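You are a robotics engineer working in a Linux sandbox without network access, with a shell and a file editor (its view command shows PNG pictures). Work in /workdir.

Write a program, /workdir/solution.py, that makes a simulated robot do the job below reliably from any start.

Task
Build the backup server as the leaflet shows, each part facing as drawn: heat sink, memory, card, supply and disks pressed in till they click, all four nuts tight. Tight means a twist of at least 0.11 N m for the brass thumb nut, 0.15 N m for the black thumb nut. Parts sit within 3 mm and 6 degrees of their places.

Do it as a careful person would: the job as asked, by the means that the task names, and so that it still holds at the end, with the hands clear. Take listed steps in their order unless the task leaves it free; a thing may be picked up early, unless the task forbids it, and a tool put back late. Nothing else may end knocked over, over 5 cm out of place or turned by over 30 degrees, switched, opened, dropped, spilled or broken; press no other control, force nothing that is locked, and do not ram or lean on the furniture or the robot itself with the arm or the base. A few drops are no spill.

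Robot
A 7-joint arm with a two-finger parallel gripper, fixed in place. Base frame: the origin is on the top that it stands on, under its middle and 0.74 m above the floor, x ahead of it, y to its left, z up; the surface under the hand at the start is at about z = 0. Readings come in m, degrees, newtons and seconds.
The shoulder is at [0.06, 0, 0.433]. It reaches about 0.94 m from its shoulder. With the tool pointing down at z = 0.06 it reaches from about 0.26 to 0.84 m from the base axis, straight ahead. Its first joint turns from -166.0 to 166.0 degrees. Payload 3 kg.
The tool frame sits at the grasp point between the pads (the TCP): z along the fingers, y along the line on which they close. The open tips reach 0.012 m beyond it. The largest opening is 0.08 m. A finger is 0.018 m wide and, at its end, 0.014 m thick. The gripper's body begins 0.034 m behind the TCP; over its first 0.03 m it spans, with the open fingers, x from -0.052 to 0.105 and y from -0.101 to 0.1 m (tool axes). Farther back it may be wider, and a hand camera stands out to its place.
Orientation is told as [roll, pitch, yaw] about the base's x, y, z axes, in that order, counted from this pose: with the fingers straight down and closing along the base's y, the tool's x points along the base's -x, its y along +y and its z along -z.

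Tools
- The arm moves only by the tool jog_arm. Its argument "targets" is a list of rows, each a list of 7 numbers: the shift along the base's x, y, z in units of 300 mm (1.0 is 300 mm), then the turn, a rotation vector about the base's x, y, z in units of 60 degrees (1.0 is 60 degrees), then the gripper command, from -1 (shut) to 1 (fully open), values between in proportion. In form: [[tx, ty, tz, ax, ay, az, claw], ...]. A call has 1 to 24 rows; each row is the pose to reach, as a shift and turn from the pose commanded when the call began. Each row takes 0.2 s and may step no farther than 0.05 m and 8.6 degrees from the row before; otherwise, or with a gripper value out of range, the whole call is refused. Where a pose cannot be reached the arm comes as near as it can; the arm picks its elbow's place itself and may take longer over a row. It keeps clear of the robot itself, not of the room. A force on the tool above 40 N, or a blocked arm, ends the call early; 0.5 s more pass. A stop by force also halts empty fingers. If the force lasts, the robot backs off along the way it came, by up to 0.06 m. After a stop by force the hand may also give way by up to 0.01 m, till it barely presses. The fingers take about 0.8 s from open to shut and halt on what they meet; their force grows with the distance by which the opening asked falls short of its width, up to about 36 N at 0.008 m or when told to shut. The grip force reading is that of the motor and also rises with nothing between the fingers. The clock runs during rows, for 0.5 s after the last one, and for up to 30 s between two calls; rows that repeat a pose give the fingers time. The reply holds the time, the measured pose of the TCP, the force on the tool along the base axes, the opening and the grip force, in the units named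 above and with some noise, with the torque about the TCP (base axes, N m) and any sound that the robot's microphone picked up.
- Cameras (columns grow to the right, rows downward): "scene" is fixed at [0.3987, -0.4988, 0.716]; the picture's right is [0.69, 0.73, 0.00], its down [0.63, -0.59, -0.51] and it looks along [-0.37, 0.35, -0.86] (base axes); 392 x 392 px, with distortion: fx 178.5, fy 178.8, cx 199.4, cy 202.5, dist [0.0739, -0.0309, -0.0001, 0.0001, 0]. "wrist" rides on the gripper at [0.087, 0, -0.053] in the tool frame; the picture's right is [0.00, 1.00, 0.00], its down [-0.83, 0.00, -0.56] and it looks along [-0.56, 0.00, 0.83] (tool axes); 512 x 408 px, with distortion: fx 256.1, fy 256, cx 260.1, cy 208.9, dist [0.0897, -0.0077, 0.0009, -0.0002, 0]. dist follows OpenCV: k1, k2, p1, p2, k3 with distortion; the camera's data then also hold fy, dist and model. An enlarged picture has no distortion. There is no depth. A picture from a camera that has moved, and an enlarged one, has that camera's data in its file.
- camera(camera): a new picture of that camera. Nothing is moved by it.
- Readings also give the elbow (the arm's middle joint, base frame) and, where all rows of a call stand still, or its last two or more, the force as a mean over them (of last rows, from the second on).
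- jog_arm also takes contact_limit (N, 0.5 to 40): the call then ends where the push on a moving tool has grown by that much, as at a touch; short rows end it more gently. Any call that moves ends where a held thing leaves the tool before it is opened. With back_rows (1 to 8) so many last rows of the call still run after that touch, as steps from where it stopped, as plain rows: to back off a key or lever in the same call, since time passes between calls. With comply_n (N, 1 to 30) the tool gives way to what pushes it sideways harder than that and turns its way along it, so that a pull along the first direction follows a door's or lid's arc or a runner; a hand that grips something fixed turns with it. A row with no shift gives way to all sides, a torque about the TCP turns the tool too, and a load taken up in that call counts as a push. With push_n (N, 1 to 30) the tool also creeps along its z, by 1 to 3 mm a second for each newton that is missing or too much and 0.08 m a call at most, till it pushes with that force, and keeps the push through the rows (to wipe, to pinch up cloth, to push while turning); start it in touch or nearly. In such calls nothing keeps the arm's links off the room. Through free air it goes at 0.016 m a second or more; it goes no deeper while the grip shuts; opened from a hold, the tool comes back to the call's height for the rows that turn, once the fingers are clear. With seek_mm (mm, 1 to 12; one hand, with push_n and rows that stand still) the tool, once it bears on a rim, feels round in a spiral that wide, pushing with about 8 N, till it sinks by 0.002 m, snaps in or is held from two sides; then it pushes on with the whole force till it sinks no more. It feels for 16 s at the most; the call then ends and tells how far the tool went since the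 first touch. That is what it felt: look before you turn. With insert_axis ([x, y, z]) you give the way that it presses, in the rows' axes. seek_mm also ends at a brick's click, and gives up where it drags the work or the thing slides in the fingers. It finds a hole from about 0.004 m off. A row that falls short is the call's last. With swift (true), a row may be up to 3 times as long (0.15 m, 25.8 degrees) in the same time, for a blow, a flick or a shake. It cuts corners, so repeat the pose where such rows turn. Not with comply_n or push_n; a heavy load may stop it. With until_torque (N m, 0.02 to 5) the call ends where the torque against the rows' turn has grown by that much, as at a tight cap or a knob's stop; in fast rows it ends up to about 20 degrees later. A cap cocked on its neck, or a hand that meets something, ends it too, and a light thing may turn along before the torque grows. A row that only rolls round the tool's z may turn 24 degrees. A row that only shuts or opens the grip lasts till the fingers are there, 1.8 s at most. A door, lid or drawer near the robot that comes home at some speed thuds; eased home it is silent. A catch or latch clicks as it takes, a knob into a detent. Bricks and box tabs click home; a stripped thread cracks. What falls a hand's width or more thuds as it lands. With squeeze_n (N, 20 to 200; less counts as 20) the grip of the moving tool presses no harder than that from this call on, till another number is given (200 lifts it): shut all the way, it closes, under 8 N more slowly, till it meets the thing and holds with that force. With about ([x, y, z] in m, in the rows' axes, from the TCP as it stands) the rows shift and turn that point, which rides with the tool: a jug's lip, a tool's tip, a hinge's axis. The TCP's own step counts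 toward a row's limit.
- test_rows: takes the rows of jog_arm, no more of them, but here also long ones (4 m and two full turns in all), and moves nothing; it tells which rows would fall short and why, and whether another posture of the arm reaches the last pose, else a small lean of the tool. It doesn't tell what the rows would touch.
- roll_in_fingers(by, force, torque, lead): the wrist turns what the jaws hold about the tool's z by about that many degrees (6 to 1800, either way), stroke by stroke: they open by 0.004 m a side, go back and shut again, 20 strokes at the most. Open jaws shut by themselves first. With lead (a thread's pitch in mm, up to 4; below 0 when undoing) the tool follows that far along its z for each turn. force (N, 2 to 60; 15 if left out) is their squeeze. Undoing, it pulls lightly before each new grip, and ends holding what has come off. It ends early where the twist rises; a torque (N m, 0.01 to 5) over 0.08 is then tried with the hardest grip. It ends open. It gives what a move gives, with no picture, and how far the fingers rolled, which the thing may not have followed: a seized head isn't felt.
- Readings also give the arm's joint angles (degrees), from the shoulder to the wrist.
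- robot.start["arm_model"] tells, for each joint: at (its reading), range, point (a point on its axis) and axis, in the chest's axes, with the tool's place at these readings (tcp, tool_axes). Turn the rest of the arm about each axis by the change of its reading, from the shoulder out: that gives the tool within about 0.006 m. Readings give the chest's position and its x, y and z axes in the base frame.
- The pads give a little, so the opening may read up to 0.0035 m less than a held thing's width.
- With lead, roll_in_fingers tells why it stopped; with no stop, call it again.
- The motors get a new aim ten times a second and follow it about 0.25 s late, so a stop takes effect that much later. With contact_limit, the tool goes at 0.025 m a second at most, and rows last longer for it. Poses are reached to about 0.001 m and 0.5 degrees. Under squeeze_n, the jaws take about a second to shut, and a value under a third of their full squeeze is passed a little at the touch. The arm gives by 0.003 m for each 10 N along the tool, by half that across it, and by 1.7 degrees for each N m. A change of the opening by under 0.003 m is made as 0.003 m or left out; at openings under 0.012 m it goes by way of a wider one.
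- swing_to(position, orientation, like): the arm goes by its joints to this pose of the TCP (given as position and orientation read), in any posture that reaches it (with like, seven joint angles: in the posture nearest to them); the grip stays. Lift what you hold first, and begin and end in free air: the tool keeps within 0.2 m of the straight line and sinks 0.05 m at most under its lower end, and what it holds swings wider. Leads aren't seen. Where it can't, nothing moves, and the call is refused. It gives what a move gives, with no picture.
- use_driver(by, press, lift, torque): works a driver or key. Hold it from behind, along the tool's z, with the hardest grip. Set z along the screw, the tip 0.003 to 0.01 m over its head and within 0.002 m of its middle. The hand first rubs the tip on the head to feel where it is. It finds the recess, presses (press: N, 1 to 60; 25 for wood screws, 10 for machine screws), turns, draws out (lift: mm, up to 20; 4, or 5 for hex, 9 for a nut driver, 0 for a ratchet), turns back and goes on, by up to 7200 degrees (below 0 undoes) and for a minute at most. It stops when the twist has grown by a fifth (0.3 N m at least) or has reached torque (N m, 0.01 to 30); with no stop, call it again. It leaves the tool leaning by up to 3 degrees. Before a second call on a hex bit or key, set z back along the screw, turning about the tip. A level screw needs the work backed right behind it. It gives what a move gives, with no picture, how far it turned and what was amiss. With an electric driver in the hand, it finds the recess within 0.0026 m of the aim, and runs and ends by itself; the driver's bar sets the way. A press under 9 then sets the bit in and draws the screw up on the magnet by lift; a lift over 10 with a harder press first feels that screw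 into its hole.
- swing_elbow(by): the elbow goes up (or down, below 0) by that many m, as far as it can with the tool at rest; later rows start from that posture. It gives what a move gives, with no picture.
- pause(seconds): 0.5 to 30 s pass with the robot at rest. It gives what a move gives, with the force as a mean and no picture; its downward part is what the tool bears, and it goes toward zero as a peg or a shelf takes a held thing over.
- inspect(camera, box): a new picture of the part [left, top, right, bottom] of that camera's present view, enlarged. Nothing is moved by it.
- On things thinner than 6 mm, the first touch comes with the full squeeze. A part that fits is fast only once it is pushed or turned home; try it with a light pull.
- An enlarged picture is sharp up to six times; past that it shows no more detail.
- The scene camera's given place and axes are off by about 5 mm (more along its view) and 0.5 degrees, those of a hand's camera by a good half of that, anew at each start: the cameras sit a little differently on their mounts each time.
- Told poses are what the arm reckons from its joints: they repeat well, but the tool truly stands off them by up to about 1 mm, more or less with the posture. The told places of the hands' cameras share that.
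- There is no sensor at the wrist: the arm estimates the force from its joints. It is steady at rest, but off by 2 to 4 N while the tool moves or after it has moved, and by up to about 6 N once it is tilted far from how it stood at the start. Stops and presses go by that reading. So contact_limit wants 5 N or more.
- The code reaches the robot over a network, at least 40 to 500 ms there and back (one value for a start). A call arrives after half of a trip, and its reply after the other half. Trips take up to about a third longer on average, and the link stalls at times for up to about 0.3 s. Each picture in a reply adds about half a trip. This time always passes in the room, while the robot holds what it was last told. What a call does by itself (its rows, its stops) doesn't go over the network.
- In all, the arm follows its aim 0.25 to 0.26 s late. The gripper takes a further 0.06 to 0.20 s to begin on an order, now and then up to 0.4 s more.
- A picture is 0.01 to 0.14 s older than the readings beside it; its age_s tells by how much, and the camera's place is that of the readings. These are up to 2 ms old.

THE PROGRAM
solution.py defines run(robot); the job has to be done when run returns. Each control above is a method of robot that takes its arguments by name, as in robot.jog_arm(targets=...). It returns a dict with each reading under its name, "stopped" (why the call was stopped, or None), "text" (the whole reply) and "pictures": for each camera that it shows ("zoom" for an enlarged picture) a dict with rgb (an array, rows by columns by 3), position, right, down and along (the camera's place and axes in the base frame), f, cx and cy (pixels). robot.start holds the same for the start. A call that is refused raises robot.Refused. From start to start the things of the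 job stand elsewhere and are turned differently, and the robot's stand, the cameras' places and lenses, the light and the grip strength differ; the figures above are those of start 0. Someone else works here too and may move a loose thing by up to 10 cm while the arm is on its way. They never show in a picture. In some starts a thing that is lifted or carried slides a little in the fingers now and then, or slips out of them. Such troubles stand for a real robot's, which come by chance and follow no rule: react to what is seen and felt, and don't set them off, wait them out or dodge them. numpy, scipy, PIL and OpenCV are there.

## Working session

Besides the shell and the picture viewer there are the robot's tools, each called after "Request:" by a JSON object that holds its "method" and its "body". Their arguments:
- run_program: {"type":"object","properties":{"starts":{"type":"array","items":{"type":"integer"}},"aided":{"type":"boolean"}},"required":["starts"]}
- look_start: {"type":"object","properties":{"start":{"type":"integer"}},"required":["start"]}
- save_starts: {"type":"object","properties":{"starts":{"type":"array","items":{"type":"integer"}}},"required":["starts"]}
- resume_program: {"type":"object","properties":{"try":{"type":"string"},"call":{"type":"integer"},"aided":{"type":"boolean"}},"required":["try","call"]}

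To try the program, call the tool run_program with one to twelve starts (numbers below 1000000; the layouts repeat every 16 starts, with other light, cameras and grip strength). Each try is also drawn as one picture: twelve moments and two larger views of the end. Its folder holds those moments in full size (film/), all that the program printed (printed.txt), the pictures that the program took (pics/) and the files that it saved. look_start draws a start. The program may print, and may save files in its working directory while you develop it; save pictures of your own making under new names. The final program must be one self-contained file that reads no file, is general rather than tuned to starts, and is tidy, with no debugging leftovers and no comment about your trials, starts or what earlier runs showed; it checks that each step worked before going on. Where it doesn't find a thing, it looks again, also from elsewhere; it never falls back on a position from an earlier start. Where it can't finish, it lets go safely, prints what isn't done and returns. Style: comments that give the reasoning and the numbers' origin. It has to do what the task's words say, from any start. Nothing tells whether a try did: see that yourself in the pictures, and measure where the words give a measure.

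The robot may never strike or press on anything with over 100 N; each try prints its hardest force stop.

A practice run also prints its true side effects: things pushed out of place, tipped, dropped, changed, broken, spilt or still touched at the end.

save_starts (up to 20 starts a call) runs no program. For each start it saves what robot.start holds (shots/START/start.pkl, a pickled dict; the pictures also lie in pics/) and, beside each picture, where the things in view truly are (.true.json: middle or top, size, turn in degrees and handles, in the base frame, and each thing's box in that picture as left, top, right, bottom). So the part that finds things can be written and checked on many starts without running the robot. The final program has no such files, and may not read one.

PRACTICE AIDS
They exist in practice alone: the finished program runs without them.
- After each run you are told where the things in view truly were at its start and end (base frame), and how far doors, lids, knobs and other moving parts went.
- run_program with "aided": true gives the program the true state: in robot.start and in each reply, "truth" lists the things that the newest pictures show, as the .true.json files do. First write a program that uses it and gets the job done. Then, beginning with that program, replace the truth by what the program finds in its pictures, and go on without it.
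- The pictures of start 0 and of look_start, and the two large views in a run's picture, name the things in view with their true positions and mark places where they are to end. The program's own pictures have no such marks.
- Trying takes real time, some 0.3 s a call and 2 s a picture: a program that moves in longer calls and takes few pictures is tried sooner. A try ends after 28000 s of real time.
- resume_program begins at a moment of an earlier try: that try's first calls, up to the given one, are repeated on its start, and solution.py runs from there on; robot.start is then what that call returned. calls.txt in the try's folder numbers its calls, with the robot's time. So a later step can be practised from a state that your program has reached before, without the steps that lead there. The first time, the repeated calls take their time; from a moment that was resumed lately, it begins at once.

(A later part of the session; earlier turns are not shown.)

```bash
cd /workdir && cat src/50_handling.py
```

```text
# ---------------------------------------------------------------------------------------------------------------------
# Handling: picking a part up and bringing it to its place
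# ---------------------------------------------------------------------------------------------------------------------

# Where each part is gripped: a point in its frame (mm), the closing line's yaw (0 is along y) and its width there (mm).
# The tips reach 6 mm past the point, which keeps them clear of the rims and neighbours at the part's place.
DISK_HOLDS = [((18, 0, 108), 90, 29.4), ((0, 0, 88), 90, 69.7)]
HOLDS = {BOARD: [((*CHIPSET, 12), 0, 22), ((*CHIPSET, 22.5), 90, 22)],
         BRASS_NUT: [((0, 0, 17), 0, 17.5)],
         PROCESSOR: [((0, 0, 7.8), yaw, 33.8) for yaw in (0, 90)],
         HEAT_SINK: [((0, 0, 23), yaw, 46) for yaw in (0, 90)],
         MEMORY: [((0, 0, 21), 90, 68)],
         CARD: [((0, -12, 36), 90, 13.8), ((0, 0, 35), 0, 44)],
         SUPPLY: [((0, 0, z), 0, 43.3) for z in (27, 33)],  # the higher one keeps the palm off a leaflet that is close
         FAN: [((0, 0, 40), 90, 15), ((0, 0, 39), 0, 50)],
         DISKS["blue"]: DISK_HOLDS, DISKS["orange"]: DISK_HOLDS,
         BAR: [((0, 0, 8), 90, 16)],
         BLACK_NUT: [((0, 0, 16), 0, 22.5)]}
PAD_POINT = 6 * MM  # beyond the TCP
BETWEEN_PADS = Boxes.of([(-9, 9, -1, 1, -9, 12)])
LEAST_BITE = 1.5 * MM  # a part that reaches less far between the pads would have fallen out
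# Close to the robot's foot only narrow ranges of lean fit, so the small leans come in fine steps.
LEANS = sorted({*range(-132, 133, 12), *range(-52, 53, 4)})
ROUGH_LEANS = (0, 12, -12, 20, -20, 30, 38, 42, -36, 52, -52, 66)
ROUGH_DEPTHS = np.array([17, 14, 12, 10, 8.5, 7, 6, 5, 4, 3, 2]) * MM  # below the part's top, best first
WIDEST = 0.073  # what the fingers can take with some play
PLAY, RELEASE = 9 * MM, 5 * MM  # the fingers open this much wider than the part, to take it and to let it go
FINE, ROUGH, ODD = range(3)  # grips that fit a part in; that only move it; that only get it out of a tight spot
HOVER = 12 * MM  # a part is lined up this far above where it first meets its seat
BACK = Pose(-0.05 * Z)  # drawn back like this from a grip, the camera has a good view of the part
MAT_LEVEL = Boxes.of([(-1000, 1000, -1000, 1000, -100, MAT / MM)])
CARRY_FLOOR = Boxes.of([(-1000, 1000, -1000, 1000, -100, 50)])  # room for a low thing that someone has moved


class Grip:
    """The tool's pose in a part's frame, and the width there."""

    def __init__(self, tool, width, cost=0.0, square=None, play=PLAY):
        self.tool, self.width, self.cost, self.play = tool, width, cost, play
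        self.square = square  # for a rough grip: the tool's pose if the pads turn the part square to them

    def opening(self, play):
        return min(self.width + min(play, self.play), FULL_OPENING)


def grips(kind):
    """All grips on a kind of part, the straight and deep ones first."""
    found = []
    for rank, (point, yaw, width) in enumerate(HOLDS[kind]):
        for turn, lean, back in itertools.product(range(0, 360, 180 if kind.period else 15), LEANS, (0, 1.5, 3, 4.5)):
            tool = Pose(np.array(point) * MM, tool_turn(yaw + turn, lean)) @ Pose(-(PAD_POINT + back * MM) * Z)
            bite = kind.shape.high[2] - min((tool @ (np.array([x, 0, 12]) * MM))[2] for x in (-9, 9))
            if abs(lean) > 45 or bite > 0.0035:  # how far the deeper corner of a tip gets below the part's top
                found.append(Grip(tool, width * MM, 0.2 * rank + 0.15 * back + 0.8 * bool(lean) + abs(lean) / 60))
    room = HAND.gaps(*stack([grip.tool for grip in found]), kind.hull)
    return sorted((grip for grip, gap in zip(found, room) if gap > 0.002), key=lambda grip: grip.cost)


def rough_grips(thing, obstacles, random=None):
    """Grips from above on a part however it lies, good enough to move it or to turn it over.
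    With `random` they come at odd angles and with less play, for a part in a tight spot."""
    kind, R, found = thing.kind, thing.pose.R, []
    up = np.argmax(abs(R[2]))
    first, upward = np.eye(3)[(up + 1) % 3], np.eye(3)[up] * np.sign(R[2, up])
    is_round, play = kind.period == 0 and up == 2, RELEASE if random else PLAY
    for turn in range(0, 360, 15 if is_round else 90):
        # In the part's frame: along the pads, along the closing line, and up.
        axes = np.stack([first, np.cross(upward, first), upward], 1) @ rot(2, turn)
        low, high = np.array([kind.shape.extent(axis) for axis in axes.T]).T
        size, roll = high - low, math.degrees(math.asin(R[2] @ axes[:, 1]))
        # Where room is short the hand may come askew, or level over a part that slants.
        skews = [0 * Z] + [angle * Z for angle in (15, -15, 30, -30) if not is_round]
        if 3 < abs(roll) < 25:
            skews.append(-roll * X)
        variants = itertools.product(skews, ROUGH_LEANS, (0, -0.27, 0.27))
        if random:
            variants = [(random.triangular(-1, 0, 1, 3) * [28, 0, 38], random.uniform(-60, 68),
                         random.uniform(-0.45, 0.45))
                        for _ in range(150 if is_round else 900)]
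        for skew, lean, aside in variants:
            angles = np.radians(abs(skew))
            width = size[1] / math.cos(norm(angles)) + np.minimum(size[::-1], 0.018) @ np.tan(angles)
            if width > WIDEST:
                continue
            # The tips' lowest corner goes to some depth, and the middle of what the pads then cover goes on the spot.
            turned, corner = tool_turn(0, lean), np.array([-9 * np.sign(lean), 0, 12]) * MM
            inwards, sunk = turned @ (PAD_POINT * Z - corner), size[1] / 2 * math.sin(angles[0])
            depths = ROUGH_DEPTHS[ROUGH_DEPTHS < size[2] + 0.004]
            spot = (low + high) / 2 + aside * size * X
            tips = spot - np.minimum(1, np.minimum(depths, size[2]) / 2 / inwards[2])[:, None] * inwards
            tips[:, 2] = high[2] - depths - sunk
            squares = [Pose(R=axes) @ Pose(tip - turned @ corner, turned) for tip in tips]
            skewing = nudged(Pose(), Pose(axes @ spot, axes), np.r_[0, 0, 0, skew])
            tools = [skewing @ square for square in squares]
            hand = fingers(min(width + play, FULL_OPENING))
            if random:  # in a tight spot the palm may limit the depth, too
                hand = Boxes.join([hand, HAND])
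            clear = hand.gaps(*stack([thing.pose @ tool for tool in tools]), obstacles, 0.003) > 0.0012
            i = np.argmax(clear)
            if clear[i] and HAND.gaps(*stack([tools[i]]), kind.hull)[0] > 0.002:
                shallow = max(0, 1 - depths[i] / min(size[2] - 0.001, 0.01))
                cost = 1.8 + abs(lean) / 60 + 1.5 * abs(aside) + 2 * shallow + norm(skew) ** 0.5 / 4
                found.append(Grip(tools[i], width, cost, squares[i], play))
    return found


def quarter_turns(kind, turn):
    """How many turns about a closing line bring a part upright from a rest. Upside down counts as the worst."""
    up = np.argmax(abs(turn[2]))
    if up == 2:
        return 0 if turn[2, 2] > 0 else 3
    return 1 if (kind.shape.high - kind.shape.low)[1 - up] < WIDEST else 2


def alike(kind, pose):
    """All poses in which a part looks as it does in this one."""
    return [pose @ at(0, 0, 0, yaw) for yaw in range(0, 360, kind.period or 15)]


class Handler:
    def __init__(self, scene):
        self.scene, self.arm = scene, scene.arm
        self.held = self.grip = self.taken = None  # `taken` is the tool's pose on the part when it last moved there
        self.grips = {kind: grips(kind) for kind in KINDS}
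        self.rough = None, []  # the pose and roughness that grips were last worked out for, and those grips
        self.bench = None  # the place that the mainboard came from: flat, free and easy to reach
        self.intent, self.failures = None, []  # the tool's pose that is being worked at, and those that failed

    def rough_grips(self, thing, roughness):
        if self.rough[0] != (thing.pose, roughness):
            # The ground that a part lies on counts, even where no mat is known.
            ground = Boxes.of([span(thing.middle / MM, 120, 120, -50, min(thing.lowest, MAT) / MM - 0.3)])
            obstacles, random = Boxes.join([self.scene.obstacles(thing), ground]), self.arm.random
            self.rough = (thing.pose, roughness), rough_grips(thing, obstacles, random if roughness == ODD else None)
        return self.rough[1]

    def ease(self, tool, clearance, rise=0.05):
        """How comfortably the tool gets to a pose and away again: up to 2, and below 0 where it cannot."""
        if (tool.R[2, 2] > -0.35 or clearance.to_things([tool]) < 0.001
                or HAND.gaps(*stack([tool]), MAT_LEVEL)[0] < 0.002):
            return -1
        above, back = tool.shifted(rise * Z), tool @ BACK
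        way = line(tool, above) + line(tool, back)
        gap = min(clearance.to_things(way), 0.5 * clearance.to_body(way) + 0.001)
        room = clearance.joint_room([tool, above]) if gap > 0.001 else 0
        failed = sum(math.exp(-(norm(turn_between(other.R, tool.R)) / 12) ** 2)
                     for other in self.failures if norm(other.t - tool.t) < 0.02)
        return (min(gap / 0.006, 1) + min(room / 12, 1)) * 0.35 ** failed if room > 2 and failed < 2.5 else -1

    def is_reached(self, tools, hover, clearance):
        """The costly checks: a way in to these poses, and the arm's own word where they are close to its body."""
        way = next(clearance.ways_out([hover, *tools]), None)
        nearer = [tool.shifted(0.002 * unit((SHOULDER - tool.t) * [1, 1, 0])) for tool in tools]
        return way is not None and all(clearance.to_body([tool]) > 0.015 or self.arm.can_reach(tool, clearance.opening)
                                       for tool in nearer + line(hover, way[0], 0.03))

    def choose(self, thing, goals, entry, roughness):
        """The best grip with the best of the goals for it, or None if no grip suits both the part and a goal."""
        obstacles, known = self.scene.obstacles(thing), {}
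        options = self.grips[thing.kind] + (self.rough_grips(thing, roughness) if roughness != FINE else [])
        options.sort(key=lambda grip: grip.cost)
        # A part that looks the same when turned round is still best left facing as it came.
        goal_costs = [norm(turn_between(thing.pose.R, goal.R)) / (150 if thing.kind.period else 900) for goal in goals]

        def key(tool, opening):
            return tuple(np.round(np.r_[tool.t * 200, tool.R.ravel() * 5, opening * 100], 1) + 0)

        def ease(tool, opening, rise):
            if key(tool, opening) not in known:
                known[key(tool, opening)] = self.ease(tool, Clearance(obstacles, opening), rise)
            return known[key(tool, opening)]

        def holds_up(load, grip, tool, play, hover):
            clearance = self.travelling(load, grip, grip.opening(play))
            if not self.is_reached([tool], hover, clearance):
                known[key(tool, clearance.opening)] = -1
            return known[key(tool, clearance.opening)] > 0

        for _ in range(25):
            best, choice = -math.inf, None
            for grip in options:
                if 6 - grip.cost - min(goal_costs) < best:
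                    break
                tool = thing.pose @ grip.tool
                here = ease(tool, grip.opening(PLAY), 0.05)
                merit = here - grip.cost - norm(turn_between(self.arm.aim.R, tool.R)) / 900
                for goal, cost in zip(goals, goal_costs) if here > 0 else ():
                    may_win = merit + 4 - cost > best
                    there = ease(goal @ grip.tool, grip.opening(RELEASE), entry + 0.03) if may_win else -1
                    if there > 0 and merit + 2 * there - cost > best:
                        best, choice = merit + 2 * there - cost, (grip, goal)
            if not choice:
                return None
            grip, goal = choice
            LOG("choose", thing.kind.name, best, "cost", grip.cost, "width", grip.width / MM, "lean", round(math.degrees(math.asin(0.999999 * grip.tool.R[2, 0]))), "yaw", round(Pose(R=goal.R @ grip.tool.R @ DOWN).yaw), len(known))
            here, there = thing.pose @ grip.tool, goal @ grip.tool
            if (holds_up(None, grip, here, PLAY, here @ BACK)
                    and holds_up(thing, grip, here, PLAY, here.shifted(0.02 * Z))
                    and holds_up(thing, grip, there, RELEASE, there.shifted((entry + HOVER) * Z))):
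                return choice
        return None

    def travelling(self, *carrying):
        """The clearance for longer moves, as things are now or with a given thing, grip and opening."""
        thing, grip, opening = carrying or (self.held, self.grip, self.arm.opening)
        load = thing and thing.kind.hull.placed(grip.tool.inv)
        return Clearance(Boxes.join([self.scene.obstacles(thing), CARRY_FLOOR]), opening, load)

    def rise(self):
        self.arm.rise(self.travelling())

    def come_over(self, hover, *onward):
        """Travels to open air near a pose and comes in to it, in a posture that can go on through further poses."""
        self.intent, clearance = onward[0], self.travelling()
        for above, outside in itertools.islice(clearance.ways_out([hover, *onward]), 3):
            if self.arm.travel([outside, above, hover, *onward], clearance):
                break
        else:
            self.failures.append(self.intent)  # this counts twice, as another try is unlikely to go better
            raise Hindered("found no clear way to " + np.array2string(hover.t, precision=3))
        if not self.held:
            self.arm.go(above, hover)
            return
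        self.arm.go(above)
        # The part may have slid down in the fingers on its way, and then it touches early.
        if self.arm.follow([hover], step=0.005, contact_limit=TOUCH):
            self.arm.go(self.arm.aim.shifted(min(HOVER, above.t[2] - self.arm.aim.t[2]) * Z))

    def pick(self, thing, goals, entry, roughness=FINE):
        """Picks a part up with a grip that also suits one of the goals; returns that goal, or None if no grip does."""
        arm, scene, kind = self.arm, self.scene, thing.kind
        seen_from_afar = False
        for _ in range(4):
            choice = self.choose(thing, goals, entry, roughness)
            if not choice:
                return None
            grip, goal = choice
            arm.set_opening(grip.opening(PLAY))
            planned = thing.pose @ grip.tool
            self.come_over(planned @ BACK, planned)
            if not scene.refresh(thing) and not seen_from_afar:
                seen_from_afar = scene.look_again(thing)
                if not seen_from_afar:
                    scene.lose(thing)
                    raise Trouble("the " + kind.name + " is no longer where it was")
                continue
            tool = thing.pose @ grip.tool
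            LOG("pick", kind.name, "off plan", (tool.t - planned.t) / MM, turn_between(planned.R, tool.R))
< truncated lines 249-326 >
...it(kind.shape, before, [view], (0.7, 0.7, 0.5, 0.7, 0.8, 1.1), pads)
        LOG("  load", view.name, sureness, (before.inv @ pose).t / MM, turn_between(np.eye(3), (before.inv @ pose).R))
        # Between the pads a part can only slide in their plane (mm) and turn about the closing line.
        slides = itertools.product((0, -6, 6), (0, 5, 10, 15, 20, -5), (0, -10, 10, -20, 20))
        to_beat, in_sight = sureness + 0.06, view.cover(kind.shape, before) + 0.01
        for x, z, turn in slides if in_doubt or sureness < 0.58 else [(0, 0, 0)]:
            guess = nudged(before, pads, np.array([x * MM, 0, z * MM, 0, turn, 0]))
            slid, share = fit(kind.shape, guess, [view], (3, 1.2, 3, 1.5, 5, 2.5), pads)
            merit = share * min(1, 0.1 + view.cover(kind.shape, slid) / in_sight)
            merit -= 0.002 * norm(slid.t - before.t) / MM + 0.001 * norm(turn_between(before.R, slid.R))
            bite = -Thing(kind, slid).gap_to(BETWEEN_PADS.placed(self.arm.pose))
            if merit > max(to_beat, 0.4) and bite > LEAST_BITE:
                pose, sureness, to_beat, self.taken = slid, share, merit, slid.inv @ self.arm.pose
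                LOG("  slid", sureness, (before.inv @ pose).t / MM, turn_between(np.eye(3), (before.inv @ pose).R))
        # The distance from the camera shows only in the part's size, with its edges placed to some 0.3 mm. Within that
        # doubt the part is taken to have slid down (by some 2 mm) rather than sideways (0.4 mm) since it was picked.
        sight, moved = pose @ pads.t - view.camera.t, pose @ pads.t - before @ pads.t
        doubt, weights = 0.3 * MM * norm(sight) / kind.shape.radius, unit(sight) / (np.array([0.4, 0.4, 2]) * MM) ** 2
        error = moved @ weights / (unit(sight) @ weights + doubt ** -2)
        LOG("  depth", error / MM, doubt / MM)
        if abs(error) < 2.5 * doubt:
            pose = pose.shifted(-error * unit(sight))
        if sureness > 0.35:
            thing.pose, self.grip = pose, Grip(pose.inv @ self.arm.pose, self.grip.width)
        return sureness > 0.35

    def ease_with_load(self, goals, entry):
        """The goal that suits the present grip best, and its ease."""
        clearance = Clearance(self.scene.obstacles(self.held), self.grip.opening(RELEASE))
        return max(((self.ease(goal @ self.grip.tool, clearance, entry + 0.03), goal) for goal in goals),
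                   key=lambda option: option[0], default=(-1, None))

    def feel_in(self, goal):
        """Lets a part that stands on a rim feel for its hole; returns how far it then stays above a pose."""
        self.arm.run_rows([self.arm.aim] * 4, push_n=9, seek_mm=4, insert_axis=[0, 0, -1])
        LOG("  felt", (self.held_pose().t - goal.t) / MM, self.arm.force, self.arm.reply["text"][-230:].replace("\n", " "))
        self.check_load()
        return (self.held_pose().t - goal.t)[2]

    def lower(self, goal, beyond):
        """Lowers the held part till it touches or is a little beyond a pose; returns how far it stays above that."""
        way = (self.held_pose().t - goal.t)[2] + beyond
        self.arm.shift(-way * Z, step=0.002 if way < 0.035 else 0.004, contact_limit=TOUCH)
        self.check_load()
        LOG("  lowered", (self.held_pose().t - goal.t) / MM, self.arm.force)
        return (self.held_pose().t - goal.t)[2]

    def back_off(self):
        """Draws the hand back along the fingers, as far as it goes."""
        if not self.arm.follow([self.arm.aim @ Pose(-0.02 * Z)], 0.005):
            self.arm.follow([self.arm.aim @ BACK @ Pose(0.02 * Z)])

    def release(self):
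        self.held.pose = self.held_pose()
        self.held = None
        self.arm.set_opening(self.grip.opening(RELEASE))
        self.back_off()

    def set_down(self, goal, entry):
        """Sets the held part down for a new grip; `entry` is the depth of the holder there, if any."""
        thing, tool = self.held, goal @ self.grip.tool
        self.come_over(tool.shifted((entry + HOVER) * Z), tool)
        self.look_at_load()
        self.arm.settle((goal @ self.grip.tool).shifted((entry + 0.006) * Z), self.grip.tool.inv.t)
        short = self.lower(goal, 0.004)
        if entry and short > 0.004:
            short = self.feel_in(goal)
        if short > (0.004 if entry else 0.008):
            self.arm.shift(HOVER * Z, step=0.005)
            raise Hindered("the " + thing.kind.name + " does not come down where it should")
        self.release()
        thing.level = Thing(thing.kind, goal).lowest
        self.rise()

    def holder_places(self, thing):
        """The poses in which a part stands in an empty holder of its kind, and the holder's depth."""
        holder = HOLDERS.get(thing.kind)
        poses = [pose for other in self.scene.fixtures if other.kind is holder
                 for pose in alike(thing.kind, other.pose)]
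        return self.vacant(thing, poses, holder), holder and holder.shape.high[2]

    def vacant(self, thing, poses, holder=None):
        """Those of the poses in which a part would not run into anything but a given kind of holder."""
        taken = Boxes.join([other.hull for other in self.scene.things + self.scene.fixtures
                            if other is not thing and other.kind is not holder])
        return [pose for pose in poses if Thing(thing.kind, pose.shifted(0.004 * Z)).gap_to(taken) > 0.002]

    def bench_spots(self, thing):
        """A free spot on the bench, if there is one."""
        spots = [self.bench @ (x * X) for x in (0, 0.04, -0.04) if self.bench]
        others = [other for other in self.scene.things if other is not thing]
        return [spot for spot in spots if all(norm((other.middle - spot)[:2]) > 0.04 for other in others)][:1]

    def poses_on(self, thing, point, turn):
        """The vacant poses in which a part, turned so and then about the vertical, rests on a point."""
        resting = [Thing(thing.kind, Pose(R=rot(2, yaw) @ turn)) for yaw in range(0, 360, 15)]
        return self.vacant(thing, [part.pose.shifted(point - [*part.middle[:2], part.lowest]) for part in resting])

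    def resting_places(self, thing):
        """Sets of poses to lay a part down in, on the bench or on something tall: first righted, then as it lies."""
        kind, thin = thing.kind, thing.kind in (MEMORY, CARD)  # thin parts do not stand on an edge
        others = [other for other in self.scene.things if other is not thing]
        # With a small part, the hand turned on its side only clears the table if the part rests on something tall.
        # On the long supply it also has to lie near an end.
        others.sort(key=lambda other: norm(other.middle - thing.middle))
        tops = [other.pose @ (other.kind.shape.high * Z + x * X) for other in others
                if other.kind in (SUPPLY, HEAT_SINK) and other.pose.tilt < 8 and kind.shape.radius < 0.04
                for x in ((0.034, -0.034) if thin and other.kind is SUPPLY else (0,))]
        spots, lying = self.bench_spots(thing), thing.flattened()[0].pose.R
        turns = [RESTS[rest] for rest in kind.rests
                 if quarter_turns(kind, RESTS[rest]) < quarter_turns(kind, lying) and not thin]
        turns.sort(key=lambda turn: quarter_turns(kind, turn))
        if not thin or abs(lying[2, 2]) < 0.5:
            turns.append(lying)
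        for turn, point in itertools.product(turns, tops + spots if thin else spots + tops):
            yield self.poses_on(thing, point, turn)

    def stopovers(self, thing, goals, entry):
        """Where to set a part down for a better grip, as poses and their entry. First comes its holder, then the
        places from which one more grip brings it there or to a goal, and then the others."""
        obstacles = self.scene.obstacles(thing)
        holders, places = self.holder_places(thing), list(self.resting_places(thing))

        def suits(grip, poses, play, rise):
            return any(self.ease(pose @ grip.tool, Clearance(obstacles, grip.opening(play)), rise) > 1.3
                       for pose in poses)

        yield holders
        onward = [grip for grip in self.grips[thing.kind] if thing.kind.period  # a round part has grips from all sides
                  and any(suits(grip, poses, RELEASE, 0.03 + depth)
                          for poses, depth in ((goals, entry), holders) if poses)]
        for poses in places:
            yield [pose for pose in poses if any(suits(grip, [pose], PLAY, 0.05) for grip in onward)], 0
        yield from ((poses, 0) for poses in places)

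    def ease_at_stopover(self, poses, entry):
        """As ease_with_load, but fingertips that reach a little below the part do no harm here."""
        ease, goal = self.ease_with_load([pose.shifted(0.003 * Z) for pose in poses], entry)
        return ease, goal and goal.shifted(-0.003 * Z)

    def put_back(self, goals=(), entry=0):
        """Gets rid of the held part, at a stopover if the grip allows it."""
        self.held.pose = self.held_pose()
        for poses, depth in self.stopovers(self.held, goals, entry):
            ease, goal = self.ease_at_stopover(poses, depth)
            if ease > 0:
                try:
                    return self.set_down(goal, depth)
                except Hindered:
                    self.check_load()
        self.shed()

    def shed(self, right_here=False):
        """Lowers the load till it touches, on the bench if it can, and lets go. It then has to be found anew."""
        if self.bench and not right_here:
            turn = tool_turn(math.degrees(math.atan2(self.bench.t[1], self.bench.t[0])))
            self.arm.travel([Pose(self.bench.t + z * Z, turn) for z in (0.22, 0.03)], self.travelling())
        self.arm.shift(-self.arm.pose.t * Z, step=0.004, contact_limit=TOUCH)
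        self.scene.lose(self.held)
        self.grip.width = self.arm.width + 0.01
        self.release()
        self.rise()

    def shoves(self, thing):
        """Ways to move a part with the shut fingers, best first: the tool's point, its way and if it is on top."""
        hull, obstacles, options = thing.kind.hull, Boxes.join([self.scene.obstacles(thing), PLATE]), []
        points, turns = thing.hull.lattice(0.004), np.array([tool_turn(yaw) for yaw in range(0, 360, 45)])
        top = points[norm((points - thing.middle)[:, :2]) < 0.012, 2].max(initial=thing.middle[2])
        for way in rot(2, np.arange(0, 360, 20)) @ X:
            # Raised a little, so that what it lies on does not count, the part must not run into anything.
            shifts = np.arange(0, 0.061, 0.005)[:, None] * way
            gaps = hull.gaps(*stack([thing.pose.shifted(shift + 0.003 * Z) for shift in shifts]), obstacles)
            for shift in shifts[np.minimum.accumulate(gaps) > min(gaps[0], 0.001) - 0.002][3::3]:
                # What counts is the room that the open hand would have round it then.
                origins = np.tile(thing.middle + shift + 0.01 * Z, (len(turns), 1))
                room = np.minimum(*Clearance(obstacles, FULL_OPENING).gaps(origins, turns)).clip(-0.01, 0.008).mean()
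                merit = room + 0.03 * norm(shift) + 0.001 * self.arm.random.random()
                behind = thing.middle + way * (((points - thing.middle) @ way).min() - 0.02)
                options += [(merit, np.r_[behind[:2], z + 0.012], shift + 0.006 * way, False)
                            for z in (thing.lowest + 0.0015, thing.middle[2])]
                options.append((merit - 0.003, np.r_[thing.middle[:2], top + 0.016], shift, True))
        return [option[1:] for option in sorted(options, key=lambda option: -option[0])]

    def shove(self, thing):
        """Pushes a part that cannot be gripped, or drags it by its top, to where there is more room, if it can."""
        arm = self.arm
        everything, others = Clearance(self.scene.obstacles(), 0), Clearance(self.scene.obstacles(thing), 0)
        for (point, way, on_top), lean, yaw in itertools.product(self.shoves(thing), (0, 25), range(0, 360, 30)):
            tool = Pose(point, tool_turn(yaw, lean))
            if (others.to_things(line(tool, tool.shifted(way))) > 0.001 and self.ease(tool, everything) > 0.6
                    and self.ease(tool.shifted(way), others) > 0.3):
                break
        else:
            return
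        LOG("shove", thing.kind.name, point / MM, way / MM, on_top, lean, yaw)
        arm.set_opening(0)
        self.come_over(tool.shifted(0.02 * Z), tool, tool.shifted(way))
        self.scene.lose(thing)
        arm.follow([tool.shifted(-0.012 * Z * on_top)], step=0.004, contact_limit=TOUCH)
        arm.shift(way, step=0.004, **{"push_n": 7} if on_top else {"contact_limit": 2 * TOUCH})
        LOG("  shoved", arm.pose.t / MM, arm.force, arm.reply["stopped"])
        arm.shift(0.02 * Z - 0.004 * unit(way) * (not on_top), step=0.005)
        raise Trouble("the " + thing.kind.name + " had to be moved to get a grip on it")

    def fetch(self, thing, goals, entry):
        """Gets a part into the fingers in a grip that suits one of the goals, setting it down in between if need be."""
        if thing.views and thing.attempts % 4 == 0:  # a fallen part that has defied three tries is moved
            self.shove(thing)
        visited = []
        for _ in range(5):
            goal = self.pick(thing, goals, entry)
            if not goal and visited and self.failures:  # moving it has not helped, so failed poses get a new chance
                self.failures.clear()
                goal = self.pick(thing, goals, entry)
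            if goal:
                return goal
            visited.append(Thing(thing.kind, thing.pose))
            for poses, depth in self.stopovers(thing, goals, entry):
                poses = [pose for pose in poses if not any(
                    norm(pose @ thing.kind.shape.middle - before.middle) < 0.01
                    and norm(turn_between(pose.R, before.pose.R)) < 55 for before in visited)]
                stopover = poses and self.pick(thing, poses, depth, ROUGH)
                if stopover and self.ease_at_stopover([stopover], depth)[0] < 0:
                    raise Trouble("the " + thing.kind.name + " has turned in the fingers")
                if stopover:
                    self.set_down(stopover, depth)
                    break
            else:
                break
        # Any grip will do that gets it out to the bench, where it is let go just above the mat.
        for spot in self.bench_spots(thing):
            poses = self.poses_on(thing, spot + 0.01 * Z, thing.pose.R)
            if poses and norm((thing.middle - spot)[:2]) > 0.05 and self.pick(thing, poses, 0, ODD):
                self.shed()
                raise Trouble("the " + thing.kind.name + " had to be taken out of a tight spot")
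        self.shove(thing)
        self.scene.lose(thing)
        raise Trouble("no grip suits the " + thing.kind.name)
```

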